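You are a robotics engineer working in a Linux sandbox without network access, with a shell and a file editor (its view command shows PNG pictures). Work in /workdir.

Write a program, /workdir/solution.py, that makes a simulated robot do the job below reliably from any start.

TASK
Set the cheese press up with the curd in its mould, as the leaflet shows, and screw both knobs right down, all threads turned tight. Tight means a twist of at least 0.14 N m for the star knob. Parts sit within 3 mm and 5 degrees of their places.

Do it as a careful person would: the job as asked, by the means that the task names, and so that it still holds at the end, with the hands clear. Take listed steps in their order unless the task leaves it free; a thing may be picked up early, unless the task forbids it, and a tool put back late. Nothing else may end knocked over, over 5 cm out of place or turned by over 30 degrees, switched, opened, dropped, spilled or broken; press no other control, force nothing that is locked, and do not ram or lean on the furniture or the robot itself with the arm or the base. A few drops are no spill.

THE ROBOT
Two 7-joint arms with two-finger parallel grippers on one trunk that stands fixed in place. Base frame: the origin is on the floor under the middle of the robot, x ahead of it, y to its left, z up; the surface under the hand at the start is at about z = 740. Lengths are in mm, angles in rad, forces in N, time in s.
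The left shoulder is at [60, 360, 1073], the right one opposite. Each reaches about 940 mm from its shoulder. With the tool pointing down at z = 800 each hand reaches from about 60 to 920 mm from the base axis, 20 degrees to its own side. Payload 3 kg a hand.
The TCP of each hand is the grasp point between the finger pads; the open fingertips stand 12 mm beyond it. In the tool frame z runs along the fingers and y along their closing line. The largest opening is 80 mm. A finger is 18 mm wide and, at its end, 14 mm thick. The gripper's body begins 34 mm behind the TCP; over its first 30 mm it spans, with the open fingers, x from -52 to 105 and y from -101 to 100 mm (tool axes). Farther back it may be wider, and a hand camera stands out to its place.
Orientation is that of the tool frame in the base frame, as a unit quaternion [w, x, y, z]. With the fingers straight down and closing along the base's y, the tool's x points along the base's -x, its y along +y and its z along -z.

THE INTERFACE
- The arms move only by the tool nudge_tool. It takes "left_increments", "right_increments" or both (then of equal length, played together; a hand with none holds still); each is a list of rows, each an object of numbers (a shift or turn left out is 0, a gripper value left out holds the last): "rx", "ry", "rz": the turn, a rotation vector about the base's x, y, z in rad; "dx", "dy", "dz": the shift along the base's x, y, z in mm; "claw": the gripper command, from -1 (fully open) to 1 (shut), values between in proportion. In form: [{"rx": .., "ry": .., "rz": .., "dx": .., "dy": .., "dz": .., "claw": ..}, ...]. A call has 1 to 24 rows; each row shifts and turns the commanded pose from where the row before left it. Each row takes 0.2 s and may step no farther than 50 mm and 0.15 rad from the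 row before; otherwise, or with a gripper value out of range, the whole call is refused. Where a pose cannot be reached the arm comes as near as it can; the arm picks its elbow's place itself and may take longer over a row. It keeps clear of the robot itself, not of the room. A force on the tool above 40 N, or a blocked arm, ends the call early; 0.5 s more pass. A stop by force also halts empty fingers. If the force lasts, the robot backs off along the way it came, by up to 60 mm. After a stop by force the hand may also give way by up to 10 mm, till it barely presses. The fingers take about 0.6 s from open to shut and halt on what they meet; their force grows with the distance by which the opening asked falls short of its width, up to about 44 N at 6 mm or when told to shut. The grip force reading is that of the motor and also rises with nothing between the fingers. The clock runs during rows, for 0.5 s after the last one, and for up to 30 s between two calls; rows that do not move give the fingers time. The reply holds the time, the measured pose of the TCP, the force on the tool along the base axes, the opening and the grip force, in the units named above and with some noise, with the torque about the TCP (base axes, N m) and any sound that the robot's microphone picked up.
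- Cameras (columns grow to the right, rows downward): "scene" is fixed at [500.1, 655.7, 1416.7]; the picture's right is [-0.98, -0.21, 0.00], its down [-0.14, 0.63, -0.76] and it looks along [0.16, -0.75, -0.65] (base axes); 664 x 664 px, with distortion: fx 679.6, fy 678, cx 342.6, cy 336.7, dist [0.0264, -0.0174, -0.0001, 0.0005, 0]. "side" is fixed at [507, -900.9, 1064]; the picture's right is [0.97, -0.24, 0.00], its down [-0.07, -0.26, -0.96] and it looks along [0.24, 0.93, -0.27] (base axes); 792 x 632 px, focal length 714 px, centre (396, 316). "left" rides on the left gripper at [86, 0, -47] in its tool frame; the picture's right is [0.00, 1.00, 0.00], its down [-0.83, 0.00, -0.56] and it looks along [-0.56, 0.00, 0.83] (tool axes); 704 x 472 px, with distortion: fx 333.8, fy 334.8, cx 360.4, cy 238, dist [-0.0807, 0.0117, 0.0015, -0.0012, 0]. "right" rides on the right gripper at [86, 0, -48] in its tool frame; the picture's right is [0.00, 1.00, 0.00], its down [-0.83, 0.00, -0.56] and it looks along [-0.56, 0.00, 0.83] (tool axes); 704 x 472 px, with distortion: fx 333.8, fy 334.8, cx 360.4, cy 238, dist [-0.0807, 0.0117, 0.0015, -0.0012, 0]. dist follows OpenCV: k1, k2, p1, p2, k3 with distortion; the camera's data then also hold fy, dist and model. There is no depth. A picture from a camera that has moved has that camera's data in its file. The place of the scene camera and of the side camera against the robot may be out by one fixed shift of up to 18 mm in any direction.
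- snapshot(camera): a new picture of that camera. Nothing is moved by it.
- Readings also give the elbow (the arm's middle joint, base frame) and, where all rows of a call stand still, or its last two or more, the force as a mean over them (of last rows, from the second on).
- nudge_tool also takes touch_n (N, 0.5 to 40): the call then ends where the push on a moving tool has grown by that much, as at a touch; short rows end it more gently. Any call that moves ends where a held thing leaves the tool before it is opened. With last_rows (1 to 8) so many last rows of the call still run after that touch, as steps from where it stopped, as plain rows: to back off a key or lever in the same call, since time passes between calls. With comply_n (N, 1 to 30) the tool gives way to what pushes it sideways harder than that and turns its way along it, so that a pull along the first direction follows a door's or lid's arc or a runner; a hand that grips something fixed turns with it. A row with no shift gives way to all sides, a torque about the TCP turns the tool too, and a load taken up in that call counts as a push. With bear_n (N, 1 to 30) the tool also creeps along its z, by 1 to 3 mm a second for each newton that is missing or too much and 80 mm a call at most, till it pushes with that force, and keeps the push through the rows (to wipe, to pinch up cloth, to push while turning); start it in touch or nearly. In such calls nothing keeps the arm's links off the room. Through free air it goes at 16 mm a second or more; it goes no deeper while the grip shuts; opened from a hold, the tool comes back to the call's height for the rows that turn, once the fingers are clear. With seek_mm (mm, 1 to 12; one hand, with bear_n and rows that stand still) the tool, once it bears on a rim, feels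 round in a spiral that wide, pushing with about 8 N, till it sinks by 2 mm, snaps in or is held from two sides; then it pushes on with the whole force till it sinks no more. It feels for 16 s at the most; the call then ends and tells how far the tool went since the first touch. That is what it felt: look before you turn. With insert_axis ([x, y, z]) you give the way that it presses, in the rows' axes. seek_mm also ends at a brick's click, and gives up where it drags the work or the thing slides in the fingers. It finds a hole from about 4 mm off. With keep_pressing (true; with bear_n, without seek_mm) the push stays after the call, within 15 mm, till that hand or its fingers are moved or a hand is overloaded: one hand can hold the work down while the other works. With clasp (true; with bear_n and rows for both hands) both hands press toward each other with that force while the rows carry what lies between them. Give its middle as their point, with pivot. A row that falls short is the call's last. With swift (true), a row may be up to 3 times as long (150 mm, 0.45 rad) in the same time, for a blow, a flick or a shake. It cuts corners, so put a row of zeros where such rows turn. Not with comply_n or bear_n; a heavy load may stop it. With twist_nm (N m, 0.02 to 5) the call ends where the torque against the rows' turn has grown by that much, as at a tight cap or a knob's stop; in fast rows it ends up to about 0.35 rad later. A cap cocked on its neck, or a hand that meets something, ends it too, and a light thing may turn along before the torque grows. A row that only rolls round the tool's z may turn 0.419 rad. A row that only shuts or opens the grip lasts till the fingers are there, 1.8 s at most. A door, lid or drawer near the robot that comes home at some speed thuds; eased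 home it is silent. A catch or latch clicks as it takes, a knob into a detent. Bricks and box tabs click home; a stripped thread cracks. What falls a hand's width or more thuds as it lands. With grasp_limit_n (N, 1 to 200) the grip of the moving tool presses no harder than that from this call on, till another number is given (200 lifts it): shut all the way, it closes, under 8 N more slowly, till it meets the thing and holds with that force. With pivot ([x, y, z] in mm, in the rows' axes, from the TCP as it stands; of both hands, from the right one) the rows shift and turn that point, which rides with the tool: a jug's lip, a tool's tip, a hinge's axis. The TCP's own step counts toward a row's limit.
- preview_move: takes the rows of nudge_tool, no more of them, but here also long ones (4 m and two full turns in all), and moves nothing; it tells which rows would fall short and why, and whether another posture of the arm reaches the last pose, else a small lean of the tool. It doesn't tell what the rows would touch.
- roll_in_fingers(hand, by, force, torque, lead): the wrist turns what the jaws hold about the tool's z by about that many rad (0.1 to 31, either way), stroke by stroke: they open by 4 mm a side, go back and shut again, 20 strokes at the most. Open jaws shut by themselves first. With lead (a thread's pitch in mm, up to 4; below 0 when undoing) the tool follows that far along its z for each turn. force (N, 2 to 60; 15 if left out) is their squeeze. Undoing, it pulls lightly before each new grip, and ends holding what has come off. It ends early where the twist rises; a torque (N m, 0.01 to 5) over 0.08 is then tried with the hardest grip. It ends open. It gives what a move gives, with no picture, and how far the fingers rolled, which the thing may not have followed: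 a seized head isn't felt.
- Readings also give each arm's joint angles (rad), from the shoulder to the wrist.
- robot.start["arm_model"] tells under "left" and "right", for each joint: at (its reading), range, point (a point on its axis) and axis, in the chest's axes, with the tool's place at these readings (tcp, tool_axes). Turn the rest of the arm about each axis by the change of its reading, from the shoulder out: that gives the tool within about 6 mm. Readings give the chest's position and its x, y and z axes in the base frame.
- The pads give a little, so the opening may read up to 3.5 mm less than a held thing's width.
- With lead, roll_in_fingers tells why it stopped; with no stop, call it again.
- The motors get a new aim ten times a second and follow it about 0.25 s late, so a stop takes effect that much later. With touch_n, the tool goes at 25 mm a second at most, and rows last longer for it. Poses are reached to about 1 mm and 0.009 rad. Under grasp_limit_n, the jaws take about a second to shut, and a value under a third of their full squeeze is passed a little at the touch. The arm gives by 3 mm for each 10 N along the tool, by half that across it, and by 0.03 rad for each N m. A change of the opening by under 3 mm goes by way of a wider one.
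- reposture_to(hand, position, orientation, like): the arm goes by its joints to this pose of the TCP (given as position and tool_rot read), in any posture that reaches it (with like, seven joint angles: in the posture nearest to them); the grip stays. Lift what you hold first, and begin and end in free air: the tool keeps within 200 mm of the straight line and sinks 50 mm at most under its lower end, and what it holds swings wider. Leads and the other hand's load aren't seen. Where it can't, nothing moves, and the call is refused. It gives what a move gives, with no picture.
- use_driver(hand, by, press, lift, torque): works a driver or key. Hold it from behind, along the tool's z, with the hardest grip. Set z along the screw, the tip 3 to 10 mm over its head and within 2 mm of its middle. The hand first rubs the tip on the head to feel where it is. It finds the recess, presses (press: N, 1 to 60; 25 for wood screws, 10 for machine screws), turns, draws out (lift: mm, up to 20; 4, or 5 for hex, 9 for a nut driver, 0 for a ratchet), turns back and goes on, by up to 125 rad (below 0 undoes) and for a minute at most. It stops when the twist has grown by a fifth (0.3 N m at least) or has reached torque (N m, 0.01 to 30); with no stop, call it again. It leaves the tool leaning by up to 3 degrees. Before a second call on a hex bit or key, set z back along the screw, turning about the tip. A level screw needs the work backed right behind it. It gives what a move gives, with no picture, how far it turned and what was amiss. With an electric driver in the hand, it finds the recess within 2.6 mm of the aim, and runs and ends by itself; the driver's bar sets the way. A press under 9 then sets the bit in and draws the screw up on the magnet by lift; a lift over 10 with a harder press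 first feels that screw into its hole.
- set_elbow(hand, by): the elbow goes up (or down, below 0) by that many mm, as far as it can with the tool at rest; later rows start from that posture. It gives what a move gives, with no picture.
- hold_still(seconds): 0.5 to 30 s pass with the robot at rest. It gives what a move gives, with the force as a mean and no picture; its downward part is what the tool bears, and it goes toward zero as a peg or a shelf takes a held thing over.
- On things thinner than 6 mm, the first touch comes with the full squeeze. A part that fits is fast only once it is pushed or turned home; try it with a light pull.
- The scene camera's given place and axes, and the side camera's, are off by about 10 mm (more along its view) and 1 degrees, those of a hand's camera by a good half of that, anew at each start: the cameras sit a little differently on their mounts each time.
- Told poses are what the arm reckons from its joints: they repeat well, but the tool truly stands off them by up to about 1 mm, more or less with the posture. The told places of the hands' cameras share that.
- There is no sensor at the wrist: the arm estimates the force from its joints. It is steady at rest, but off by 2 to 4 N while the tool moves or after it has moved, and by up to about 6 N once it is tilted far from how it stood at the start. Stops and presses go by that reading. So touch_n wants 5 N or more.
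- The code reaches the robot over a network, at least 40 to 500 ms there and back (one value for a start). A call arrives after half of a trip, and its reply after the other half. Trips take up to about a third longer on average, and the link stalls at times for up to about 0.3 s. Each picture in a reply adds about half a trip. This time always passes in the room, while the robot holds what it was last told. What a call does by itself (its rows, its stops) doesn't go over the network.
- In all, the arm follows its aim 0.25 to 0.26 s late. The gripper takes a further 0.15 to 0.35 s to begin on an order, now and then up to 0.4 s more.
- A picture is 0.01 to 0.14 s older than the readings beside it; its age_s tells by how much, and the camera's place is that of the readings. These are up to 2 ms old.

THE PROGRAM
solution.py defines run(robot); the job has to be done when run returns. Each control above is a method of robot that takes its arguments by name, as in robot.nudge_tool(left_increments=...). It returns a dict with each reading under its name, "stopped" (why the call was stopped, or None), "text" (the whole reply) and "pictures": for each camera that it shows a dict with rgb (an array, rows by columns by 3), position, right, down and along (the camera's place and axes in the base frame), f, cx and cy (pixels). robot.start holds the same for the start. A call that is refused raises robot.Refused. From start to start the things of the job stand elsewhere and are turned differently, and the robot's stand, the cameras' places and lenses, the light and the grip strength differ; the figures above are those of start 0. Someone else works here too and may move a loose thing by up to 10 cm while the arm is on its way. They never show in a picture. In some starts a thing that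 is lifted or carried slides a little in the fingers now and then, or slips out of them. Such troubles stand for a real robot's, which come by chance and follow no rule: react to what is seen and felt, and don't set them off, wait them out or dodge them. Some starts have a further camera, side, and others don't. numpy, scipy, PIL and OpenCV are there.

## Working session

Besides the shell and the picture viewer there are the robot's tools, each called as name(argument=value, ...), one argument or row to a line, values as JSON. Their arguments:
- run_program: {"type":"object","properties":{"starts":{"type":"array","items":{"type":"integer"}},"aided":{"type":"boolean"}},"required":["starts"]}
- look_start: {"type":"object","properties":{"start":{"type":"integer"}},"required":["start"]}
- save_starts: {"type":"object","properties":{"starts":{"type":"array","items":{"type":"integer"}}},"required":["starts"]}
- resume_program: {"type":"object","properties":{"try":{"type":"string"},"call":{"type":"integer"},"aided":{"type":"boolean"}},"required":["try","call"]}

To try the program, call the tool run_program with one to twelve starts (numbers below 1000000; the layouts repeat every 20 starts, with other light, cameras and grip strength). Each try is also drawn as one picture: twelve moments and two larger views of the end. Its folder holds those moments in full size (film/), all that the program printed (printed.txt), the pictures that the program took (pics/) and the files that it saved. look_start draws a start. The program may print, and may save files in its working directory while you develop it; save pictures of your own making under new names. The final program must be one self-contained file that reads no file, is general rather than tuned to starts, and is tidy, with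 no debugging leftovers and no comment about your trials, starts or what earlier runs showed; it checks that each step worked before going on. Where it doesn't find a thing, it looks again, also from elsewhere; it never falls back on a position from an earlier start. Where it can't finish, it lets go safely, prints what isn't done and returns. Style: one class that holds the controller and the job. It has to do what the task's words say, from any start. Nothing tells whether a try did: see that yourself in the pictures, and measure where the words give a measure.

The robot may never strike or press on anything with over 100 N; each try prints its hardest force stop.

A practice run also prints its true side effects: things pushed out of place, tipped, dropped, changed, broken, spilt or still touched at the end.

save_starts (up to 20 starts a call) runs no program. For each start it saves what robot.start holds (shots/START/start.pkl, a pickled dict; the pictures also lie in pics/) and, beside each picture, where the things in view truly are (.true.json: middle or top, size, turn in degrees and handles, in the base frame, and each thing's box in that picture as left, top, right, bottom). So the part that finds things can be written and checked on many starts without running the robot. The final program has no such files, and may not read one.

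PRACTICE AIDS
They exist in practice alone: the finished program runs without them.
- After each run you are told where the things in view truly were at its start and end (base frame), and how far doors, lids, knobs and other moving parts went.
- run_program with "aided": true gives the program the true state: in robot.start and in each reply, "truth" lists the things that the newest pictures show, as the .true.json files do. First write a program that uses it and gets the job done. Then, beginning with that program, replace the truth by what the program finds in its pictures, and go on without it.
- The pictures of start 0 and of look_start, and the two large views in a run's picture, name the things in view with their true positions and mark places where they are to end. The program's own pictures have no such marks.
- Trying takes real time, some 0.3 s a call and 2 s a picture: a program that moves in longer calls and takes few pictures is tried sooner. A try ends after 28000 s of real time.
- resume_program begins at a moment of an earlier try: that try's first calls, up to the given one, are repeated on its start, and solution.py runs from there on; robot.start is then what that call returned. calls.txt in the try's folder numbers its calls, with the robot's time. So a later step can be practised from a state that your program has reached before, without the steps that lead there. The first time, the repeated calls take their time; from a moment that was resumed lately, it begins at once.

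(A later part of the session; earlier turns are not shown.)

```bash
cd /workdir && cat src/c_vision.py src/z_debug.py
```

```text
# ---------------------------------------------------------------- fitting models to pictures

CAMERA_MOUNT = shift(86, 0, -47.5) @ turn(-0.5973 * Y) @ turn(math.pi / 2 * Z)
OPPONENT = np.array([[1 / 3, 1 / 3, 1 / 3], [0.9, -0.9, 0.0], [0.35, 0.35, -0.7]], np.float32)


def make_view(hand, picture, position, opening):
    """A picture in brightness and two colour channels, with the pose of the tool that took it."""
    axes = np.array([picture["right"], picture["down"], picture["along"]], float).T
    tool = shift(*position)
    tool[:3, :3] = Rotation.from_matrix(axes @ CAMERA_MOUNT[:3, :3].T).as_matrix()
    image = cv2.transform(np.asarray(picture["rgb"], np.float32), OPPONENT)
    image[..., 1:] = cv2.GaussianBlur(image[..., 1:], (0, 0), 0.7)
    return Record(hand=hand, tool=tool, opening=opening, image=image, camera=tool @ CAMERA_MOUNT, load=[],
                  focus=np.array([picture["f"], picture.get("fy", picture["f"])]),
                  centre=np.array([picture["cx"], picture["cy"]]),
                  dist=np.array(picture.get("dist", np.zeros(5)), float))


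def project(view, points):
    """Pixels of points given in the camera's frame."""
    depth = np.maximum(points[..., 2], 1.0)
    x, y = np.clip(points[..., 0] / depth, -2, 2), np.clip(points[..., 1] / depth, -2, 2)
    k1, k2, p1, p2, k3 = view.dist
    r2 = x * x + y * y
    radial = 1 + r2 * (k1 + r2 * (k2 + r2 * k3))
    return np.stack([x * radial + 2 * p1 * x * y + p2 * (r2 + 2 * x * x),
                     y * radial + 2 * p2 * x * y + p1 * (r2 + 2 * y * y)], -1) * view.focus + view.centre


def in_picture(view, pixels, margin=4):
    rows, columns = view.image.shape[:2]
    return ((pixels[..., 0] > margin) & (pixels[..., 0] < columns - 1 - margin)
            & (pixels[..., 1] > margin) & (pixels[..., 1] < rows - 1 - margin))


def sample(view, pixels):
    return cv2.remap(view.image, pixels.astype(np.float32), None, cv2.INTER_LINEAR, borderMode=cv2.BORDER_REPLICATE)


def hidden(shape, points, eye, grown=-0.15):
    """Which points the shape hides from the eye; all three are in the shape's frame."""
    ray = eye - points
    length = np.linalg.norm(ray, axis=1)
    ray = ray / length[:, None]
    ray[np.abs(ray) < 1e-9] = 1e-9
    blocked = np.zeros(len(points), bool)
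    for low, high in shape.boxes:
        a, b = (low - grown - points) / ray, (high + grown - points) / ray
        blocked |= np.minimum(np.maximum(a, b).min(1), length) > np.maximum(np.minimum(a, b).max(1), 0) + 0.2
    flat = np.maximum((ray[:, :2] ** 2).sum(1), 1e-12)
    for x, y, bore, outer, low, high in shape.tubes:
        offset = points[:, :2] - (x, y)
        middle = -(offset * ray[:, :2]).sum(1) / flat
        miss = (offset ** 2).sum(1) - middle ** 2 * flat
        half = np.sqrt(np.maximum((outer + grown) ** 2 - miss, 0) / flat)
        a, b = (low - grown - points[:, 2]) / ray[:, 2], (high + grown - points[:, 2]) / ray[:, 2]
        enter = np.maximum(np.maximum(np.minimum(a, b), middle - half), 0)
        leave = np.minimum(np.minimum(np.maximum(a, b), middle + half), length)
        inside = leave - enter
        if bore > 0:
            half = np.sqrt(np.maximum((bore - grown) ** 2 - miss, 0) / flat)
            inside -= np.maximum(np.minimum(leave, middle + half) - np.maximum(enter, middle - half), 0)
        blocked |= inside > 0.2
    if shape.wire is not None:
        middles = shape.wire[:, :3]
        ahead = ray @ middles.T - (ray * points).sum(1, keepdims=True)
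        apart = (points ** 2).sum(1, keepdims=True) - 2 * points @ middles.T + (middles ** 2).sum(1)
        blocked |= ((ahead > 0) & (apart - ahead ** 2 < (WIRE + grown) ** 2)).any(1)
    return blocked


def edges_from(shape, eye):
    """The shape's sharp edges and the outlines of its round walls, as they stand for this eye."""
    found = [shape.edges]
    if shape.wire is not None:
        across = WIRE * unit(np.cross(shape.wire[:, 3:], eye - shape.wire[:, :3]))
        found += [shape.wire + np.c_[side * across, 0 * across] for side in (-1, 1)]
    for x, y, radius, low, high in shape.walls:
        bearing = math.atan2(eye[1] - y, eye[0] - x)
        spread = math.acos(min(1.0, radius / max(math.hypot(eye[0] - x, eye[1] - y), 1e-6)))
        for angle in (bearing - spread, bearing + spread) if spread > 0.3 else ():
            foot = (x + radius * math.cos(angle), y + radius * math.sin(angle))
            found.append(line((*foot, low), (*foot, high), max(1.0, (high - low) / 20)))
    return np.vstack(found)


def trace(view, shape, pose, blockers, reach):
    """Looks across each visible edge of the shape for edges in the picture, up to reach pixels off.
    pose is the shape's, and blockers are (shape, pose) pairs, all in the camera's frame."""
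    eye = inverse(pose)[:3, 3]
    edges = edges_from(shape, eye)
    edges = edges[~hidden(shape, edges[:, :3], eye)]
    points = carry(pose, edges[:, :3])
    pixels = project(view, points)
    along = project(view, points + 0.1 * edges[:, 3:] @ pose[:3, :3].T) - pixels
    scale = np.linalg.norm(along, axis=1) * points[:, 2] / (0.1 * view.focus[0])
    keep = in_picture(view, pixels) & (points[:, 2] > 20) & (scale > 0.3)
    for other, where in blockers:
        back = inverse(where)
        keep &= ~hidden(other, carry(back, points), back[:3, 3], 0.4)
    if keep.sum() < 6:
        return None
    pixels, along = pixels[keep], unit(along[keep])
    normals = along[:, ::-1] * (1, -1)
    offsets = np.arange(-reach - 1, reach + 1.01, 0.5)
    grid = pixels[:, None] + offsets[:, None] * normals[:, None]
    profile = sum(sample(view, grid + side * along[:, None]) for side in (-0.9, 0.0, 0.9)) / 3
    slope = np.linalg.norm(profile[:, 3:] - profile[:, :-3], axis=2) / 1.5
    contrast = slope / (0.5 * (profile[:, 3:, 0] + profile[:, :-3, 0]) + 30)
    left, middle, right = slope[:, :-2], slope[:, 1:-1], slope[:, 2:]
    nearby = cv2.dilate(slope, np.ones((1, 11), np.uint8))[:, 1:-1]
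    strength = contrast[:, 1:-1] ** 2
    strength = strength / (strength + 0.03 ** 2) * ((middle > left) & (middle >= right) & (middle > 0.35 * nearby))
    places = offsets[2:-3] + 0.25 + 0.25 * (right - left) / np.maximum(2 * middle - left - right, 1e-6)
    best = np.argsort(-strength, axis=1)[:, :6]
    return Record(points=edges[keep, :3], pixels=pixels, normals=normals, reach=reach,
                  places=np.take_along_axis(places, best, 1), strength=np.take_along_axis(strength, best, 1))


def linearise(sights, change, reach):
    """Traces every sight, and gives how far each edge point moves across its edge for each parameter."""
    traces = []
    for sight in sights:
        pose = sight.pose(change)
        found = trace(sight.view, sight.shape, pose, sight.blockers, reach)
        if found is None:
            continue
        found.rates = np.zeros((len(found.points), len(change)))
        for k in sight.depends:
            moved = carry(sight.pose(change + 1e-4 * np.eye(len(change))[k]), found.points)
            found.rates[:, k] = ((project(sight.view, moved) - found.pixels) * found.normals).sum(1) / 1e-4
        traces.append(found)
    if not traces:
        return None
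    joined = {key: np.vstack([getattr(t, key) for t in traces]) for key in ("rates", "places", "strength")}
    weights = np.concatenate([np.full(len(t.points), min(1.0, 40 / len(t.points))) for t in traces])
    return Record(weights=weights, **joined)


def agreement(traced, step, width):
    """For each edge point and picture edge near it, how well they meet after a step of the parameters."""
    misses = (traced.rates @ step)[:, None] - traced.places
    return misses, traced.strength * np.exp(-0.5 * (misses / width) ** 2)


def search(sights, change, spread, reach):
    """A random search for the parameters that lay most edge points on picture edges."""
    draws = np.random.default_rng(0).standard_normal((5, 700, len(change)))
    for scale, width in ((1.0, 1.6), (0.4, 1.2)):
        traced = linearise(sights, change, reach)
        if traced is None:
            break
        offsets = np.arange(-reach, reach + 0.01, 0.5)
        table = (traced.strength[:, :, None] * np.exp(-0.5 * ((offsets - traced.places[:, :, None]) / width) ** 2))
        table = np.pad(table.max(1) - 0.5 * table.max(1).mean(1, keepdims=True), ((0, 0), (1, 1)))
        seeds, rows = np.zeros((1, len(change))), np.arange(len(table))
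        for draw, narrowing in zip(draws, (0.7, 0.35, 0.2, 0.1, 0.05)):
            steps = np.vstack([seeds, np.resize(seeds, draw.shape) + draw * spread * scale * narrowing])
            cells = np.clip(np.rint(2 * (steps @ traced.rates.T + reach) + 1), 0, table.shape[1] - 1).astype(int)
            score = table[rows, cells].mean(1) - 0.004 * (((change + steps) / spread) ** 2).sum(1)
            seeds = steps[np.argsort(-score)[:max(1, int(60 * narrowing))]]
        change = change + seeds[0]
    return change


def fit(sights, spread, reach=0, change=None):
    """Fits parameters, each known to about its spread, so that the models' edges meet the pictures'.
    Gives them and the share of the visible edge points that then lie on an edge."""
    spread = np.maximum(np.array(spread, float), 1e-6)
    change = np.zeros(len(spread)) if change is None else change
    if reach:
        change = search(sights, change, spread, reach)
    for widths in ((2.0, 1.5, 1.2, 1.0), (1.0, 0.8, 0.7, 0.6), (0.6, 0.6, 0.6)):
        traced = linearise(sights, change, 5)
        if traced is None:
            return change, 0.0
        step = np.zeros(len(spread))
        for width in widths:
            misses, meets = agreement(traced, step, width)
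            shares = meets / (meets.sum(1, keepdims=True) + 0.15) * (traced.weights / (0.6 * width) ** 2)[:, None]
            normal = traced.rates.T @ (traced.rates * shares.sum(1, keepdims=True)) + np.diag(spread ** -2.0)
            step -= np.linalg.solve(normal, traced.rates.T @ (shares * misses).sum(1) + (change + step) / spread ** 2)
        change = change + step
    return change, float(agreement(traced, step, 0.8)[1].max(1).sum() / (len(traced.places) + 3))


def fit_widely(sights, spread, tries, enough, reach=12):
    """Fits from several starting points, until one gives a good enough share. Gives the best."""
    seeds = np.random.default_rng(1).uniform(-1.8, 1.8, (tries, len(spread))) * spread
    best = None
    for seed in seeds * np.minimum(1, np.arange(tries) / 4)[:, None]:
        found = fit(sights, spread, reach, seed)
        if best is None or found[1] > best[1] + 0.02:
            best = found
        if best[1] >= enough:
            break
    return best


def pad_sight(view, mount, first=0):
    """The finger pads in a view; six parameters from the first on move the camera on its mount."""
    return Record(view=view, shape=pad_marks(view.opening), blockers=[], depends=range(first, first + 6),
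                  pose=lambda change: inverse(nudged(mount, change[first:first + 6])))


def mount_from_pads(views):
    """How a camera sits on its hand, by where it sees the finger pads."""
    sights, found = [pad_sight(view, CAMERA_MOUNT) for view in views], []
    for size, tries in ((5, 60), (9, 300), (15, 1200)):
        spread = np.array([size, 0.7 * size, size, 0.007, 0.007, 0.007])
        found.append(fit(sights, spread, 0, fit_widely(sights[::2], spread, tries, 0.85, 16)[0]))
        if found[-1][1] > 0.8:
            break
    return nudged(CAMERA_MOUNT, max(found, key=lambda entry: entry[1])[0])


# ---------------------------------------------------------------- practice only
import pickle, time, traceback, copy, base64, zlib
np.set_printoptions(suppress=True, precision=2, linewidth=220)
_LOG = open("log.txt", "w")
_D = Record(calls=0, job=None, looks=[], t0=time.process_time())


def _log(*a):
    print(f"[{_D.calls}]", *a, file=_LOG, flush=True)


def _fmt(pose):
    return f"{pose[:3, 3].round(1)} h{heading(pose) / DEG:.1f} t{angle_between(pose[:3, 2], Z) / DEG:.1f}"


def _dif(a, b):
    d = difference(a, b)
    return f"{d[:3].round(2)}{(d[3:] / DEG).round(1)}"


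class _Spy:
    def __init__(self, robot):
        self.robot, self.start, self.Refused = robot, robot.start, robot.Refused

    def __getattr__(self, name):
        def call(**k):
            try:
                r = getattr(self.robot, name)(**k)
            except self.Refused as e:
                _log("  ! REFUSED", name, e)
                raise
            _D.calls += 1
            if name == "reposture_to":
                h = k["hand"]
                _log("  reposture", h, np.array(_D.job.reading[h + "_joint angles"]), "->", np.array(r[h + "_joint angles"]), "want", np.array(k["like"]), f"dt {r['time'] - _D.job.reading['time']:.1f}", np.subtract(r[h + "_position"], k["position"]))
            if "twist_nm" in k:
                h = "left" if "left_increments" in k else "right"
                _log("      stroke", len(k[h + "_increments"]), r[h + "_position"], "F", r[h + "_contact_force"], "T", r[h + "_ft_torque"], "w", r[h + "_grip_width"])
            extra = [l for l in r.get("text", "").split("\n") if not l.startswith(("left", "right", "chest", "time"))]
            if name not in ("snapshot",) and (r.get("stopped") or any("heard" in l for l in extra)):
                h = "left" if "left_increments" in k or k.get("hand") == "left" else "right"
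                _log("  !", name, r.get("stopped"), [l for l in extra if "heard" in l], r[h + "_position"], "F", r[h + "_contact_force"], "w", r[h + "_grip_width"])
            return r
        return call


def _wrapf(name, say):
    f = globals()[name]

    def g(*a, **k):
        r = f(*a, **k)
        _log("   ", name, say(r, *a, **k))
        return r
    globals()[name] = g


def _wrapm(name, before=None, after=None):
    f = getattr(CheesePress, name)

    def g(self, *a, **k):
        if before:
            before(self, *a, **k)
        r = f(self, *a, **k)
        if after:
            after(self, r, *a, **k)
        return r
    setattr(CheesePress, name, g)


def _state(self):
    return copy.deepcopy({k: v for k, v in vars(self).items() if k not in ("robot", "reading", "bare", "lookouts")})


def _looked(self, view, hand):
    _D.looks.append(dict(call=_D.calls, view={k: v for k, v in vars(view).items() if k != "image"}, state=_state(self)))


def _arrived(self, r, hand, *poses, **k):
    e = difference(poses[-1], self.tool(hand))
    if (np.linalg.norm(e[:3]) > 2 or np.linalg.norm(e[3:]) > 0.02) and not self.reading["stopped"]:
        a = posture(hand, poses[-1][None])
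        _log("  short", hand, _dif(poses[-1], self.tool(hand)), "goal", poses[-1][:3, 3], "stretch", a.stretch, "roll", a.roll, "q", self.reading[hand + "_joint angles"])


def _surveyed(self, r):
    for t in self.things:
        _log("   ", t.kind, _fmt(t.pose), f"{t.share:.2f} {t.colour:.2f}")
    for h, m in self.mounts.items():
        _log("   ", h, _dif(CAMERA_MOUNT, m))
    cv2.imwrite("bare.png", self.bare.reshape(MAP_SIZE).astype(np.uint8) * 255)


_settle = settle
_wrapf("fit_held", lambda r, view, kind, grip: f"{kind} {r[1]:.2f} {_dif(grip, r[0])}")
_wrapf("fit_standing", lambda r, views, kind, pose, *a, **k: f"{kind} n{len(views)} {r[1]:.2f} {_dif(pose, r[0])}")
_wrapf("fit_rod_tops", lambda r, views, base, rods: f"{r[1]:.2f} {_dif(base, r[0])}")
_wrapf("plan_move", lambda r, part, *a, **k: f"{part.kind} {r.hand} cost {r.cost:.1f} lean {math.asin(np.clip((inverse(part.pose) @ r.tool)[2, 0], -1, 1)) / DEG:.0f} open {r.opening} spot {None if r.spot is None else _fmt(r.spot)}")
_wrapf("detect", lambda r, kind, *a, **k: f"{kind} " + "; ".join(f"{_fmt(t.pose)} {t.share:.2f} {t.colour:.2f}" for t in r)) if False else None
_wrapf("sure", lambda r, t: f"{t.kind} {_fmt(t.pose)} {t.share:.2f} {t.colour:.2f} {r}")
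_wrapm("look", after=_looked)
_wrapm("move", after=_arrived)
_wrapm("feel", after=_arrived)
_wrapm("survey", after=_surveyed)
_wrapm("shut", after=lambda self, r, hand, force: _log("    shut w", self.width(hand), "g", self.reading[hand + "_grip_force"]))
_wrapm("let_go", before=lambda self, gap: _log("    let go", _fmt(inverse(self.base.pose) @ self.tool(self.held.hand) @ self.held.grip), "F", self.reading[self.held.hand + "_contact_force"]))
_wrapm("next_leg", before=lambda self: (_log(f"== {(STEPS + [('end', 0)])[len(self.fitted)]} held={bool(self.held)} t={self.reading['time']} cpu={time.process_time() - _D.t0:.0f}"), _D.looks.append(dict(call=_D.calls, state=_state(self)))))
for _n in ("insert", "put_aside", "drag", "tow", "screw_down", "check_seated"):
    _wrapm(_n, before=lambda self, *a, _n=_n: _log("  " + _n))
_wrapm("search", before=lambda self, kind, *a: _log("  search", kind))
_wrapf("plan_tow", lambda r, *a: r and f"{r.hand} {r.x} cost {r.cost:.1f} {_dif(a[0][0].pose, r.path[-1] @ a[0][0].pose)}")
_wrapf("plan_drag", lambda r, *a: r and f"{r.hand} {r.path[-1][:2, 3]}")
_wrapf("plan_strokes", lambda r, *a: "") if False else None
_print = print


def print(*a, **k):
    if "file" not in k:
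        _log("PRINT", *a)
    _print(*a, **k)


def run(robot):
    job = _D.job = CheesePress(_Spy(robot))
    try:
        _main(job) if "_main" in globals() else job.run()
    except BaseException:
        print(traceback.format_exc()[-1500:])
    finally:
        _log("end t", job.reading["time"], "cpu", time.process_time() - _D.t0)
        pickle.dump(dict(looks=_D.looks, bare=None if job.bare is None else np.packbits(job.bare)), open("looks.pkl", "wb"))
```

```bash
cd /workdir && cat src/d_detect.py tmp/e5.py tmp/plan1.py
```

```text
# ---------------------------------------------------------------- finding things on the table

TABLE, BOARD = 740.0, 7.7
AREA = (520.0, 1040.0, -700.0, 660.0)
CELL = 1.6
PARTS = {"tray": 1, "mould": 1, "curd": 1, "follower": 1, "pusher": 1, "oak bar": 1, "spring": 2, "red bar": 1,
         "collar": 2, "knob": 2}
GROUNDS = ("base", "square board", "peg board")
ROUND = ("mould", "curd", "follower", "pusher", "spring", "collar")

# Against the bare table: log brightness, log red over green, log green over blue; then how far brightness strays.
COLOURS = {
    "base": (-0.29, -0.29, -0.40, 0.35), "tray": (0.15, -0.25, -0.34, 0.7), "mould": (0.45, -0.21, -0.33, 0.4),
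    "curd": (0.41, -0.17, -0.11, 0.25), "follower": (0.07, -0.63, -0.68, 0.4), "pusher": (-0.03, 0.05, 0.01, 0.3),
    "oak bar": (-0.2, 0.06, 0.04, 0.3), "spring": (-0.25, -0.63, 0.0, 0.5), "red bar": (-0.35, 0.62, -0.27, 0.4),
    "collar": (-0.2, 0.01, 0.62, 0.6), "knob": (-0.65, -0.26, -0.38, 0.45), "square board": (0.19, -0.11, -0.12, 0.25),
    "peg board": (0.19, -0.11, -0.12, 0.25), "leaflet": (0.35, -0.21, -0.33, 0.4), "table": (0.0, 0.0, 0.0, 0.35),
}


def rest(level, turns=1, span=math.pi, tip=0.0, lift=0.0):
    """A way to lie: with its clearest outline at that level, tried at so many headings, tipped about y and lifted."""
    return Record(level=level, pose=shift(0, 0, lift) @ turn(tip * Y),
                  headings=(np.arange(turns) - turns // 2) * span / turns)


RESTS = {
    "base": [rest(22, 60)], "tray": [rest(16, 24, 2 * math.pi)], "mould": [rest(64)], "curd": [rest(46)],
    "follower": [rest(7)], "pusher": [rest(35)], "oak bar": [rest(18, 60)], "spring": [rest(28)],
    "red bar": [rest(12, 60)], "collar": [rest(9)], "knob": [rest(18, 4, math.pi / 3)],
    "square board": [rest(8, 30, math.pi / 2)], "peg board": [rest(8, 60)],
    "leaflet": [rest(2, 21, 0.5, -57 * DEG, 2)],
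}


def log_colour(image):
    logs = np.log(np.maximum(cv2.transform(image, np.linalg.inv(OPPONENT)), 0) + 6)
    return cv2.transform(logs, np.array([[1 / 3, 1 / 3, 1 / 3], [1, -1, 0], [0, 1, -1]]))


def likeness(colour, kind):
    """From 0 to 1, how much these colours, taken against the table's, are those of the kind."""
    *mean, stray = COLOURS[kind]
    spread = 0.055 + 0.16 * math.hypot(*mean[1:])
    return np.exp(-0.5 * (((colour - np.float32(mean)) / np.float32([stray, spread, spread])) ** 2).sum(-1))


def fingers_in(view):
    """The fingers and their pose in the camera's frame."""
    return fingers(view.opening), inverse(view.camera) @ view.tool


def beside_fingers(view):
    """A mask of the pixels that the fingers leave free."""
    mask = np.ones(view.image.shape[:2], np.uint8)
    shape, pose = fingers_in(view)
    for low, high in shape.boxes:
        corners = project(view, carry(pose, list(itertools.product(*zip(low - 1.5, high + 1.5)))))
        cv2.fillConvexPoly(mask, cv2.convexHull(corners.astype(np.int32)), 0)
    return mask


def from_above(view, height):
    """The picture redrawn on a level plane, with the weight that each cell of it deserves."""
    x, y = np.meshgrid(*[np.arange(low + 1.5 * CELL, high, 4 * CELL) for low, high in (AREA[:2], AREA[2:])])
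    points = carry(inverse(view.camera), np.stack([x, y, height + 0 * x], -1))
    weight = (points[..., 2] > 0.5 * np.abs(points[..., :2]).max(-1)) * (300 / np.linalg.norm(points, axis=-1)) ** 4
    pixels, weight = (cv2.resize(a.astype(np.float32), None, fx=4, fy=4) for a in (project(view, points), weight))
    free = cv2.remap(beside_fingers(view), pixels, None, cv2.INTER_NEAREST)
    return sample(view, pixels), np.minimum(weight, 2) * cv2.erode(free, np.ones((3, 3), np.uint8))


def table_colour(views):
    """The colour of the bare table in these pictures: the middle one of their wood colours."""
    colours = np.vstack([log_colour(image)[weight > 0.2] for image, weight in (from_above(view, TABLE) for view in views)])
    return np.median(colours[(colours[:, 1] > 0.12) & (colours[:, 2] > 0.15)], 0)


def plan_view(views, kind, height):
    """What the views agree on in a level plane: the direction of its edges, and where it has the kind's colour."""
    edges, colour, total = 0.0, 0.0, 0.02
    for view in views:
        image, weight = from_above(view, height)
        dx, dy = (cv2.Sobel(image, cv2.CV_32F, k, 1 - k) / (8 * (image[..., :1] + 30)) for k in (1, 0))
        xx, yy, xy = (dx * dx).sum(-1), (dy * dy).sum(-1), (dx * dy).sum(-1)
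        edges = edges + np.stack([xx - yy, 2 * xy]) * weight / (xx + yy + 0.03 ** 2)
        colour = colour + likeness(log_colour(image) - view.table, kind) * weight
        total = total + weight
    return Record(edges=edges / total, colour=colour / total)


def stencil(points, values, half):
    grid = np.zeros((2 * half + 1, 2 * half + 1), np.float32)
    cells = np.clip(np.rint(points[:, :2] / CELL).astype(int) + half, 0, 2 * half)
    np.add.at(grid, (cells[:, 1], cells[:, 0]), values / len(points))
    return grid


def guesses(kind, way, views, ground, count):
    """The poses at which the outline and the colour of a shape that lies that way best meet the plan view."""
    shape, pose, plan = SHAPES[kind], way.pose, plan_view(views, kind, ground + way.level)
    eye = carry(inverse(pose), 1e4 * Z)
    edges = edges_from(shape, eye)
    edges = edges[~hidden(shape, edges[:, :3], eye)]
    points, tangents, face = carry(pose, edges[:, :3]), edges[:, 3:] @ pose[:3, :3].T, carry(pose, shape.skin[::3])
    near = (np.abs(points[:, 2] - way.level) < 7) & (np.abs(tangents[:, 2]) < 0.9)
    points, tangents, face = points[near], tangents[near], face[np.abs(face[:, 2] - way.level - 19) < 21]
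    half = int(np.linalg.norm(np.vstack([points, face])[:, :2], axis=1).max() / CELL) + 2
    scores = []
    for angle in way.headings:
        turned = carry(turn(angle * Z), points)
        double = 2 * (np.arctan2(tangents[:, 0], -tangents[:, 1]) + angle)
        outline = sum(cv2.filter2D(channel, -1, stencil(turned, values, half), borderType=cv2.BORDER_CONSTANT)
                      for channel, values in zip(plan.edges, (np.cos(double), np.sin(double))))
        filling = cv2.filter2D(plan.colour, -1, stencil(carry(turn(angle * Z), face), 1.0, half),
                               borderType=cv2.BORDER_CONSTANT)
        scores.append(np.maximum(outline, 0) * filling)
    best, found = np.max(scores, 0), []
    for _ in range(count):
        row, column = np.unravel_index(best.argmax(), best.shape)
        angle = way.headings[np.argmax([score[row, column] for score in scores])]
        place = shift(AREA[0] + CELL * column, AREA[2] + CELL * row, ground)
        found.append((float(best[row, column]), place @ turn(angle * Z) @ pose))
        cv2.circle(best, (int(column), int(row)), int(min(shape.radius, 25) / CELL) + 2, 0, -1)
    return found


def thing_sight(view, shape, pose, others=(), first=0):
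    """A shape in a view, behind the fingers and other things; six parameters from the first on move it."""
    back = inverse(view.camera)
    blockers = [fingers_in(view)] + [(SHAPES[other.kind], back @ other.pose) for other in others]
    return Record(view=view, shape=shape, blockers=blockers, depends=range(first, first + 6),
                  pose=lambda change: back @ nudged(pose, change[first:first + 6]))


def showing(views, kind, pose):
    """The views that show this thing best."""
    def distance(view):
        middle = carry(inverse(view.camera) @ pose, SHAPES[kind].height / 2 * Z)
        inside = middle[2] > 20 and in_picture(view, project(view, middle), -SHAPES[kind].radius / 2)
        return np.linalg.norm(middle) if inside else math.inf
    ranked = sorted(views, key=distance)
    return [view for view in ranked[:5] if distance(view) < min(650, 1.7 * distance(ranked[0]) + 150)]


def colour_share(sights, kind):
    """How much the visible surface of the sighted thing has the colour of its kind."""
    shares = []
    for sight in sights:
        pose, shape = sight.pose(np.zeros(6)), sight.shape
        skin = shape.skin[::len(shape.skin) // 300]
        points = carry(pose, skin[~hidden(shape, skin, inverse(pose)[:3, 3])])
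        pixels = project(sight.view, points)
        keep = in_picture(sight.view, pixels) & (points[:, 2] > 20)
        for other, where in sight.blockers:
            keep &= ~hidden(other, carry(inverse(where), points), inverse(where)[:3, 3], 0.4)
        if keep.any():
            shares.append(likeness(log_colour(sample(sight.view, pixels[None, keep]))[0] - sight.view.table, kind))
    return float(np.concatenate(shares).mean()) if shares else 0.0


def ground_under(points, others):
    """The height of the table, a board or the base's plate at these points."""
    heights = np.full(len(points), TABLE)
    for other in others:
        if other.kind in GROUNDS:
            (_, high), = SHAPES[other.kind].boxes
            inside = (np.abs(carry(inverse(other.pose), points)[:, :2]) < high[:2]).all(1)
            heights[inside] = np.maximum(heights[inside], TABLE + high[2])
    return heights


def resting(kind, way, pose, others, sway):
    """How a thing that lies that way, with its outline about where the pose has it, rests on the ground.
    Over an edge it tips as if its weight were shifted by sway."""
    seen = carry(pose @ inverse(way.pose), way.level * Z)
    level = turn(heading(pose @ inverse(way.pose)) * Z)
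    skin = carry(level @ way.pose, SHAPES[kind].skin[::3])
    skin, lean = skin[skin[:, 2] < skin[:, 2].min() + 8], np.eye(4)
    lowest = skin[:, 2].min()
    for _ in range(2):
        foot = seen - way.level * lean[:3, 2]
        needed = ground_under(skin + foot, others) - skin[:, 2] + lowest
        plane = linprog([1, *sway], -np.c_[np.ones(len(skin)), skin[:, :2]], -needed,
                        bounds=[(None, None), (-0.55, 0.55), (-0.55, 0.55)]).x
        lean = turn_between(Z, [-plane[1], -plane[2], 1])
    return shift(*(seen - way.level * lean[:3, 2])[:2], plane[0]) @ lean @ level @ way.pose


def way_of(kind, pose):
    return min(RESTS[kind], key=lambda way: abs(way.pose[2, 2] - pose[2, 2]))


def tray_heading(views, pose):
    """The tray's pose, turned about its axis to where its spout and its pins show best."""
    turned = [pose @ turn(angle * DEG * Z) for angle in range(-27, 28, 3)]
    fits = [fit([thing_sight(view, TRAY_MARKS, one) for view in views], [0.3, 0.3, 0.2, 0, 0, 0.03]) for one in turned]
    best = np.argmax([share for _, share in fits])
    return turned[best] @ turn(fits[best][0][5] * Z)


def settle(kind, pose, views, others=(), slack=3.0):
    """Fits a thing to the views: resting on the ground or, where that shows clearly better, leaning freely."""
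    shape, views, seeds = SHAPES[kind], showing(views, kind, pose), []
    for sway in ((0, 0), (4, 4), (-4, 4), (-4, -4), (4, -4)) if kind in PARTS else ():
        seed = resting(kind, way_of(kind, pose), pose, others, sway)
        if all(np.abs(difference(seed, other)[2:] * (0.5, 30, 30, 0)).max() > 1 for other in seeds):
            seeds.append(seed)
    if not seeds or pose[2, 3] > seeds[0][2, 3] + 10:
        seeds.insert(0, pose)
    spin = 0.0 if kind in ROUND and pose[2, 2] > 0.7 else min(0.15, 2 * slack / shape.radius)
    blockers, tried = [other for other in others if other.kind == "base"], []

    def attempt(seed, rise, lean, tries, handicap):
        sights = [thing_sight(view, shape, seed, blockers) for view in views]
        change, share = fit_widely(sights, np.array([slack, slack, rise, lean, lean, spin]), tries, 0.62)
        tried.append((share - handicap, share, nudged(seed, change)))

    for seed in seeds:
        leaning = seed[2, 2] < 0.9995 and kind in PARTS
        attempt(seed, *((1.2, 0.03) if leaning else (0.7, 0.003)), 2, 0.01 * len(tried))
    if kind in PARTS and 0.3 < max(entry[1] for entry in tried) < 0.6:
        attempt(max(tried, key=lambda entry: entry[0])[2], 4, min(0.15, 9 / shape.radius), 3, 0.1)
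    _, share, pose = max(tried, key=lambda entry: entry[0])
    if kind == "tray":
        pose, share = fit_standing(views, kind, tray_heading(views, pose), blockers, [1, 1, 0.5, 0.005, 0.005, 0.01], 1)
    colour = colour_share([thing_sight(view, shape, pose, blockers) for view in views], kind)
    return Record(kind=kind, pose=pose, share=share, colour=colour, score=share * math.sqrt(colour))


def overlap(thing, other):
    """Whether two things would stand in the same place."""
    gap = np.linalg.norm(carry(thing.pose, SHAPES[thing.kind].height / 2 * Z)
                         - carry(other.pose, SHAPES[other.kind].height / 2 * Z))
    reach = min(20, max(SHAPES[thing.kind].radius, SHAPES[other.kind].radius))
    return gap < reach and (thing.kind in PARTS) == (other.kind in PARTS)


def detect(kind, views, count, others):
    """So many of the likeliest things of a kind in the views, best first, apart from the others."""
    found = []
    for way, ground in itertools.product(RESTS[kind], (0, BOARD) if kind in PARTS else (0,)):
        found += guesses(kind, way, views, TABLE + ground, 4 if kind in PARTS else 1)
    things = []
    for likelihood, pose in sorted(found, key=lambda guess: -guess[0]):
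        sure = [thing for thing in things if thing.share > 0.55 and thing.colour > 0.15]
        if len(sure) >= count or likelihood < 0.04:
            break
        if not any(overlap(Record(kind=kind, pose=pose), other) for other in [*sure, *others]):
            things.append(settle(kind, pose, views, others))
    kept = []
    for thing in sorted(things, key=lambda thing: -thing.score):
        if not any(overlap(thing, other) for other in [*kept, *others]):
            kept.append(thing)
    return kept[:count]


def face_pins(base, views):
    """Turns the base round if its pins show better at the other side."""
    pins = model([circle(2.9, z, x, y, 1.0) for x, y in BASE_PINS for z in (DECK, DECK + 7)],
                 [(x, y, 0, 2.9, DECK, DECK + 8) for x, y in BASE_PINS])
    base.pose = max((base.pose, base.pose @ turn(math.pi * Z)), key=lambda pose: fit(
        [thing_sight(view, pins, pose) for view in showing(views, "base", pose)], [0.5, 0.5, 0.5, 0, 0, 0])[1])


def adjust(views, mounts, things):
    """Fits the cameras' mounts and the things' poses together to all views, and gives the mounts."""
    first = {hand: 6 * k for k, hand in enumerate(mounts)}
    sights = [pad_sight(view, mounts[view.hand], first[view.hand]) for view in views]
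    for place, thing in zip(itertools.count(6 * len(mounts), 6), things):
        for view in showing(views, thing.kind, thing.pose):
            def pose(change, view=view, thing=thing, place=place):
                camera = view.tool @ nudged(mounts[view.hand], change[first[view.hand]:][:6])
                return inverse(camera) @ nudged(thing.pose, change[place:place + 6])
            sights.append(Record(view=view, shape=SHAPES[thing.kind], blockers=[fingers_in(view)], pose=pose,
                                 depends=np.r_[first[view.hand] + np.arange(6), place + np.arange(6)]))
    spreads = [[1, 1, 1, 0.008, 0.008, 0.008]] * len(mounts)
    spreads += [[2, 2, 0.7, 0.002, 0.002, 0 if thing.kind in ROUND else 0.01] for thing in things]
    changes = fit(sights, np.ravel(spreads))[0].reshape(-1, 6)
    for thing, change in zip(things, changes[len(mounts):]):
        thing.pose = nudged(thing.pose, change)
    return {hand: nudged(mounts[hand], change) for hand, change in zip(mounts, changes)}


def clasped(kind, grip):
    """A part's pose in the tool's frame as the shut pads square it: a frame between the pads, and the part in that."""
    pads = carry(inverse(grip), 5 * Z)
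    middle = np.array([pads[0] * kind.endswith("bar"), 0, pads[2]])
    frame, axis = shift(*carry(grip, middle)), unit(grip[:3, 2] * (1, 0, 1))
    frame[:3, :3] = np.c_[np.cross(Y, axis), Y, axis]
    frame[1, 3] = math.copysign(50.5, frame[1, 3]) if kind == "tray" else 0
    spin = heading(inverse(frame) @ grip)
    if kind.endswith("bar"):
        spin = math.pi * round(spin / math.pi)
    return frame, turn(spin * Z) @ shift(*-middle)


def fit_held(view, kind, grip):
    """A held part's pose in the tool's frame and how well it shows there: as it was, unless it has clearly slid."""
    shape = COIL if kind == "spring" else SHAPES[kind]
    squash = np.diag([1, min(1, (view.opening - 0.5) / 54.2) if kind == "curd" else 1, 1, 1])
    spin = {"tray": 0.03, "knob": 0.1, "spring": 0.5}.get(kind, 0.0 if kind in ROUND else 0.006)
    spread = np.array([1.0, 0.4, 1.0, 0.03 if kind == "tray" else 0.008, 0.025, spin])

    def attempt(grip, wider, tries):
        frame, local = clasped(kind, grip)
        seen = inverse(view.camera) @ view.tool @ frame
        sight = Record(view=view, shape=shape, blockers=[fingers_in(view)], depends=range(6),
                       pose=lambda change: seen @ nudged(np.eye(4), change) @ squash @ local)
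        change, share = fit_widely([sight], spread * (wider, 1, wider, 1, wider, 1), tries, 1.0, 7 + 2 * wider)
        return frame @ nudged(np.eye(4), change) @ local, share

    def best(wider, tries):
        grips = [grip @ turn(k * math.pi / 3 * Z) for k in range(6 if kind == "spring" else 1)]
        found = max((attempt(one, wider, tries // len(grips) + 1) for one in grips), key=lambda entry: entry[1])
        if kind == "tray":
            found = inverse(view.tool) @ tray_heading([view], view.tool @ found[0]), found[1]
        return attempt(found[0], 1, 1) if kind == "tray" or wider > 1 else found

    steady, slid = best(1, 1), best(5, 30)
    found, share = slid if slid[1] > steady[1] + 0.05 else steady
    return found @ turn(-heading(inverse(grip) @ found) * (kind in ROUND) * Z), share


def fit_standing(views, kind, pose, others, spread, tries=3, enough=0.5):
    """A thing's pose near the given one, behind the others and what the hand held, and how well it shows there."""
    sights = [thing_sight(view, SHAPES[kind], pose, [*others, *view.load]) for view in views]
    change, share = fit_widely(sights, np.array(spread, float), tries, enough, 12 if tries > 1 else 0)
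    return nudged(pose, change), share


def fit_rod_tops(views, base, rods):
    """The base's pose, shifted so that the tops of these rods are just where the views show them."""
    sights = []
    for view, x in itertools.product(views, rods):
        sights.append(thing_sight(view, SHAPES["rod top"], base, view.load))
        sights[-1].pose = lambda change, pose=sights[-1].pose, x=x: pose(change) @ shift(x)
    change, share = fit(sights, [0.7, 0.7, 0.5, 0, 0, 0.003 * (len(rods) - 1)])
    return nudged(base, change), share


def _probe(job, hand, force, n, step=0.06):
    job.shut(hand, force)
    out = []
    for k in range(n):
        job.play(hand, ([{"rz": -step}] if k else []) + [{}] * 6)
        r = job.reading
        out.append(f"{r[hand + '_ft_torque'][2]:.2f}/{r[hand + '_grip_width']:.1f}")
        if r["stopped"]:
            break
    _log("probe", force, job.reading[hand + "_grip_force"], " ".join(out), job.reading[hand + "_position"])
    job.open_to(hand, 48)
    job.play(hand, [{"rz": step}] * (n - 1) + [{}] * 6)
    _log("   free", job.reading[hand + "_ft_torque"])


def _main(job):
    global RODS
    job.survey()
    x = min(RODS, key=lambda x: carry(job.base.pose, (x, 0, 0))[0] + 0.3 * carry(job.base.pose, (x, 0, 0))[1])
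    STEPS[:] = [("knob", x)]
    RODS = (x, x)
    for _ in range(8):
        if job.tightened:
            break
        job.attempt(job.next_leg)
    hand, knob = job.busy, job.fitted[-1]
    plan = plan_strokes(job.scene(knob), job.base.pose @ shift(x, 0, KNOB_DOWN))
    first = plan.high + 0.1 - (plan.high + 0.1 + heading(job.base.pose) - heading(knob.pose)) % LOBE
    tool = shift(*knob.pose[:3, 3]) @ turn((heading(job.base.pose) + first) * Z) @ plan.grip
    job.descend(hand, tool)
    for force, n in ((15, 20), (25, 10), (200, 10)):
        _probe(job, hand, force, n)
    job.rise(hand, 50)
    job.park(hand)
from fing import *
import time,sys
ORDER=[('tray',0),('mould',0),('curd',0),('follower',0),('pusher',0),('oak bar',0),('spring',-80),('spring',80),('red bar',0),('collar',-80),('collar',80),('knob',-80),('knob',80)]
def world(s):
    TP=tposes(s); sh={5:-100,3:-50,6:-50,11:-50,18:-100,7:100,13:100,14:200,15:100,8:50,10:50,19:50}.get(s,0)
    O=[Record(kind=k,pose=T) for k,T,t in TP if k not in PARTS]
    for t in O:
        if t.kind=='base': t.pose[2,3]=TABLE
    if not any(t.kind=='peg board' for t in O): O.append(Record(kind='peg board',pose=shift(750,-315+sh,740)@turn(-Z*math.pi/2)))
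    if not any(t.kind=='square board' for t in O): O.append(Record(kind='square board',pose=shift(750,245+sh,740)))
    O.append(Record(kind='leaflet',pose=shift(905 if s==8 else 919,{0:-62,1:-21,2:-12,3:-63,4:-35,5:-152,6:-83,7:65,8:39,9:-22,10:17,11:-83}.get(s,-30+sh),741)@RESTS['leaflet'][0].pose))
    G=list(O)
    for k,T,t in TP:
        if k in PARTS: O.append(Record(kind=k,pose=resting(k,RESTS[k][0],T,G,(0,0))))
    bare=np.ones(MAP_SIZE,bool); bare[:535-380]=0; bare[:,800+430+sh:]=0
    return O,bare.ravel()
def simulate(O,bare):
    base=[t for t in O if t.kind=='base'][0]; out=[]; done=[]; ok=True
    for k,x in ORDER:
        o=k[:3]+':'
        for it in range(6):
            seat=base.pose@shift(x,0,HANDLING[k].seat)
            part=min([t for t in O if t.kind==k and not any(t is d for d in done)],key=lambda t:np.linalg.norm(t.pose[:2,3]-seat[:2,3])); oth=[t for t in O if t is not part]
            p=plan_move(part,seat,oth,bare,[]); g=inverse(part.pose)@p.tool
            if k=='knob':
                st=plan_strokes(relief(oth),base.pose@shift(x,0,KNOB_DOWN))
                if not np.isfinite(st.cost): p.cost=math.inf
            if p.cost>24:
                d=k.endswith('bar') and pick_cost(part,oth,[])>15 and plan_drag(part,oth,bare,[])
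                if d:
                    o+=f"DRAG{d.path[-1][:2,3].round()}n{len(d.path)}>"; part.pose=resting(k,RESTS[k][0],d.path[-1]@part.pose,oth,(0,0)); continue
                press=[base,*done]
                w=plan_tow(press,[r for r in RODS if k!='knob' or r>=x],part,seat,[t for t in oth if not any(t is d for d in press)],bare,[])
                if w:
                    new=w.path[-1]@base.pose; o+=f"TOW{w.hand[0]}{w.cost:.0f}{(new-base.pose)[:2,3].round()}{heading(w.path[-1])/DEG:.0f}>"
                    for t in press: t.pose=w.path[-1]@t.pose
                    continue
                o+='STUCK'; ok=False; break
            o+=f"{p.hand[0].upper()}{p.cost:.0f}"+(f"<{math.asin(g[2,0])/DEG:.0f}" if abs(g[2,0])>.01 else '')
            if p.spot is None: break
            part.pose=p.spot; o+=f"@{p.spot[0,3]:.0f},{p.spot[1,3]:.0f}>"
        else: o+='LOOP'; ok=False
        if p.spot is None and np.isfinite(p.cost):
            w=seatings(relief(oth),p.hand,k,seat,g[None])
            if w.rises[0]>1 and k=='oak bar': o+=f"d{w.rises[0]:.0f}"
            if k=='knob': o+=f"({st.hand[0]}{st.cost:.0f}<{math.asin(st.grip[2,0])/DEG:.0f},{(st.high-st.low)/DEG:.0f})"
        part.pose=seat; done.append(part); out.append(o)
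    return ok,' '.join(out)
if __name__=='__main__':
  for s in [int(a) for a in sys.argv[1:]] or range(20):
    t0=time.time(); ok,o=simulate(*world(s))
    print(s,'%.0fs'%(time.time()-t0),o,flush=True)
```

```bash
cd /workdir && ls runs | tail -8; grep -n "screw_down" -A70 runs/012_start46/log.txt | cut -c1-230 | head -100
```

```text
011_start41
011_start43
011_start46
011_start47
011_start49
012_start40
012_start46
012_start49
49:[75]   screw_down
50-[81]     fit_standing knob n1 0.80 [-0.01  0.13 -0.01][ 0.1 -0.   0.4]
51-[83]     shut w 34.5 g 15.2
52-[84]       stroke 14 [765.6, -170.9, 953.3] F [1.2, -0.5, 2.8] T [0.07, 0.0, -0.11] w 34.5
53-[87]     shut w 34.5 g 15.3
54-[88]       stroke 15 [765.7, -170.6, 953.3] F [-1.1, -3.2, -0.8] T [0.12, -0.19, -0.1] w 34.5
55-[91]     shut w 34.5 g 15.0
56-[92]       stroke 15 [765.8, -171.2, 952.5] F [2.6, -2.2, -0.1] T [-0.01, 0.01, -0.12] w 34.5
57-[95]     shut w 34.5 g 15.3
58-[96]       stroke 15 [765.4, -170.8, 952.4] F [-3.8, -2.6, 0.4] T [0.0, -0.2, -0.11] w 34.5
59-[99]     shut w 34.5 g 15.2
60-[100]       stroke 15 [765.9, -171.2, 951.7] F [-0.9, -2.8, 3.5] T [-0.17, -0.14, -0.05] w 34.5
61-[103]     shut w 34.5 g 15.4
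62-[104]       stroke 15 [766.4, -171.7, 950.8] F [3.0, -5.2, 0.3] T [0.1, -0.12, -0.11] w 34.5
63-[106]   short right [-0.83  3.61  0.44][-0.2  0.3  0.6] goal [ 765.43 -170.21  951.46] stretch [648.17] roll [-1.13] q [0.065, 0.71, 0.279, 1.358, -0.206, 1.107, -1.035]
64-[107]     shut w 34.5 g 15.4
65-[108]       stroke 15 [765.3, -172.9, 951.5] F [-2.3, -10.6, 4.0] T [-0.1, 0.01, -0.1] w 34.5
66-[110]   short right [-1.63  5.41  0.16][0.1 0.1 0.1] goal [ 765.43 -170.21  951.04] stretch [648.12] roll [-1.14] q [0.066, 0.707, 0.279, 1.365, -0.202, 1.098, -1.033]
67-[111]     shut w 34.5 g 15.4
68-[112]       stroke 16 [765.0, -172.4, 952.6] F [-1.2, -13.7, 5.0] T [-0.13, 0.07, 0.01] w 34.5
69-[114]   short right [-1.53 11.51 -0.22][0.  0.3 0.4] goal [ 765.43 -170.21  950.62] stretch [648.07] roll [-1.13] q [0.077, 0.719, 0.278, 1.347, -0.201, 1.108, -1.025]
70-[115]     shut w 31.5 g 15.2
71-[116]       stroke 15 [767.6, -159.3, 953.4] F [4.1, 0.6, -0.2] T [-0.02, -0.18, -0.11] w 0.0
72-[116]   ! nudge_tool stopped in row 9 (right hand): the held thing left the tool; the commanded pose is now the measured one [] [767.6, -159.3, 953.4] F [4.1, 0.6, -0.2] w 0.0
73-[118]   short right [-2.43  1.21  0.17][-0.1  0.2  0.2] goal [ 765.43 -170.21  950.43] stretch [648.04] roll [-1.22] q [0.054, 0.705, 0.288, 1.37, -0.209, 1.101, -1.119]
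74-[119]     shut w 33.8 g 14.5
75-[120]       stroke 16 [765.2, -178.7, 952.8] F [-4.0, -13.0, 7.1] T [-0.41, -0.07, 0.03] w 33.6
76-[122]   short right [-1.23 11.31 -0.4 ][-0.5  0.4 -0.5] goal [ 765.43 -170.21  950.  ] stretch [647.98] roll [-1.14] q [0.084, 0.721, 0.271, 1.344, -0.206, 1.112, -1.012]
77-[123]     shut w 0.0 g 3.0
78-[124]       stroke 16 [765.6, -158.5, 949.2] F [-0.8, -0.3, 0.5] T [-0.1, -0.22, -0.25] w 0.0
79-[127]     shut w 0.0 g 0.1
80-[128]       stroke 15 [764.7, -170.4, 948.8] F [-0.4, 0.9, 0.6] T [-0.14, -0.22, -0.18] w 0.0
81-[131]     shut w 0.0 g 0.1
82-[132]       stroke 15 [765.2, -170.9, 948.5] F [-0.6, 0.4, 0.2] T [0.03, -0.12, -0.05] w 0.0
83-[134]   short right [-1.73  2.01 -0.15][-0.4 -0.   0.1] goal [ 765.43 -170.21  948.75] stretch [647.82] roll [-1.13] q [0.072, 0.707, 0.265, 1.372, -0.201, 1.091, -1.025]
84-[135]     shut w 0.0 g 8.7
85-[136]       stroke 15 [765.6, -169.7, 947.7] F [0.7, 1.3, 0.7] T [-0.27, -0.05, -0.18] w 0.0
86-[138]   short right [-1.43  0.41  1.77][-0.3 -0.1  0. ] goal [ 765.43 -170.21  948.33] stretch [647.77] roll [-1.13] q [0.068, 0.702, 0.265, 1.375, -0.199, 1.089, -1.031]
87-[139]     shut w 0.0 g 0.0
88-[140]       stroke 15 [765.0, -169.8, 948.1] F [-0.2, -0.9, -0.2] T [-0.05, -0.12, -0.18] w 0.0
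89-[142]   short right [-1.73  0.81  0.59][ 0.1 -0.2  0. ] goal [ 765.43 -170.21  947.91] stretch [647.72] roll [-1.13] q [0.066, 0.702, 0.267, 1.381, -0.195, 1.08, -1.026]
90-[143]     shut w 0.0 g 2.2
91-[144]       stroke 15 [765.3, -170.5, 946.9] F [0.2, 0.0, 0.7] T [-0.08, -0.14, -0.12] w 0.0
92-[147]     shut w 0.0 g 5.4
93-[148]       stroke 15 [765.2, -169.9, 947.0] F [-0.4, -0.8, 1.6] T [-0.02, -0.13, -0.09] w 0.0
94-[151]     shut w 0.0 g 7.4
95-[152]       stroke 15 [765.8, -170.7, 946.3] F [0.0, 0.7, 0.1] T [-0.05, -0.07, -0.13] w 0.0
96-[154]   short right [-1.83  0.31  0.88][-0.1  0.2  0.3] goal [ 765.43 -170.21  947.22] stretch [647.63] roll [-1.12] q [0.068, 0.707, 0.267, 1.372, -0.194, 1.093, -1.031]
97-[155]     shut w 0.0 g 0.0
98-[156]       stroke 15 [765.7, -170.3, 946.7] F [1.0, 0.5, 0.0] T [-0.04, 0.0, -0.16] w 0.0
99-[159]     shut w 0.0 g 0.0
100-[160]       stroke 15 [764.4, -169.9, 946.6] F [0.3, 0.0, 0.2] T [0.08, 0.01, -0.18] w 0.0
101-[163]     shut w 0.0 g 3.9
102-[164]       stroke 15 [766.4, -170.2, 946.7] F [0.4, 0.9, -0.7] T [-0.16, -0.1, -0.19] w 0.0
103-[166]   short right [-1.63  1.11  0.48][0.1 0.1 0.3] goal [ 765.43 -170.21  947.22] stretch [647.63] roll [-1.13] q [0.068, 0.707, 0.267, 1.375, -0.194, 1.087, -1.035]
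104-[167]     shut w 0.0 g 20.3
105-[168]       stroke 15 [765.4, -169.9, 946.7] F [0.1, -0.3, 0.3] T [-0.1, 0.03, -0.09] w 0.0
106-[171]     shut w 0.0 g 0.0
107-[172]       stroke 15 [765.4, -171.0, 946.6] F [0.2, 0.4, 0.5] T [-0.17, -0.09, -0.15] w 0.0
108-[175]     shut w 0.0 g 20.3
109-[176]       stroke 15 [765.3, -170.6, 946.3] F [0.2, -1.3, 0.5] T [-0.03, -0.01, -0.15] w 0.0
110-[179]     shut w 0.0 g 11.9
111-[180]       stroke 15 [765.3, -170.5, 946.5] F [-0.6, 0.4, 1.6] T [0.04, -0.2, -0.04] w 0.0
112-[183]     shut w 0.0 g 0.1
113-[184]       stroke 15 [765.3, -170.3, 946.6] F [0.1, 0.9, 1.3] T [-0.14, -0.09, -0.1] w 0.0
114-[187]     shut w 0.0 g 0.0
115-[188]       stroke 15 [765.7, -170.5, 946.8] F [0.3, 0.8, 0.4] T [-0.09, -0.17, -0.09] w 0.0
116-[191]     shut w 0.0 g 20.7
117-[192]       stroke 15 [765.2, -169.8, 946.0] F [-0.2, 0.3, 0.8] T [-0.15, -0.23, -0.06] w 0.0
118-[195]     shut w 0.0 g 0.0
119-[196]       stroke 15 [765.5, -170.8, 946.7] F [0.3, -0.7, 1.3] T [0.01, -0.06, -0.26] w 0.0
--
124:[202]   screw_down
125-[208]     fit_standing knob n1 0.26 [-0.68  0.11  0.78][-0.   0.  -2.8]
126-[208] PRINT Setback: the knob is not where it was
127-[208] == ('knob', 80.0) held=False t=524.1 cpu=31
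128-[208]   search knob
129-[225]     sure knob [ 689.1 -325.3  747.6] h-4.2 t0.0 0.79 0.33 True
130-[225] == ('knob', 80.0) held=False t=550.1 cpu=32
131-[225]     plan_move knob right cost 0.0 lean -0 open 54 spot None
132-[231]     sure knob [ 689.4 -325.6  747.9] h-4.0 t0.0 0.81 0.34 True
133-[231]     fit_standing knob n1 0.81 [ 0. -0.  0.][-0.  0.  0.]
134-[234]     sure knob [ 689.2 -325.5  748.3] h-4.0 t0.0 0.83 0.33 True
135-[234]     fit_standing knob n1 0.83 [0. 0. 0.][-0.  0. -0.]
136-[236]     shut w 34.5 g 25.6
137-[239]     fit_held knob 0.79 [ 0.24 -0.08 -0.19][ 0.2  0.3 -0.1]
138-[239] == ('knob', 80.0) held=True t=573.5 cpu=33
139-[240]   insert
140-[244]     fit_held knob 0.75 [-0.01  0.01 -0.  ][ 0.1 -0.1  0.1]
141-[244]     fit_standing base n1 0.22 [-2.71  0.01  0.39][0.  0.  0.2]
142-[244]     fit_standing base n1 0.34 [ 7.22 -9.17 -0.11][-0. -0. -5.]
143-[244]   search base
144-[248]     fit_held knob 0.82 [-0.22 -0.03  0.13][ 0.1 -0.2  0.2]
145-[252]     fit_held knob 0.78 [ 0.02  0.02 -0.04][-0.1 -0.  -0.2]
146-[256]     fit_held knob 0.77 [ 0.06 -0.01 -0.01][0.  0.2 0.2]
147-[260]     fit_held knob 0.80 [-0.03  0.01  0.01][-0.1 -0.1 -0.1]
148-[260]     sure base [ 796.6 -103.7  741.2] h-72.3 t0.1 0.73 0.57 True
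149-[260] PRINT Setback: the base was not where it had been
150-[260] PRINT Traceback (most recent call last):
151-  File "solution.py", line 1902, in run
```

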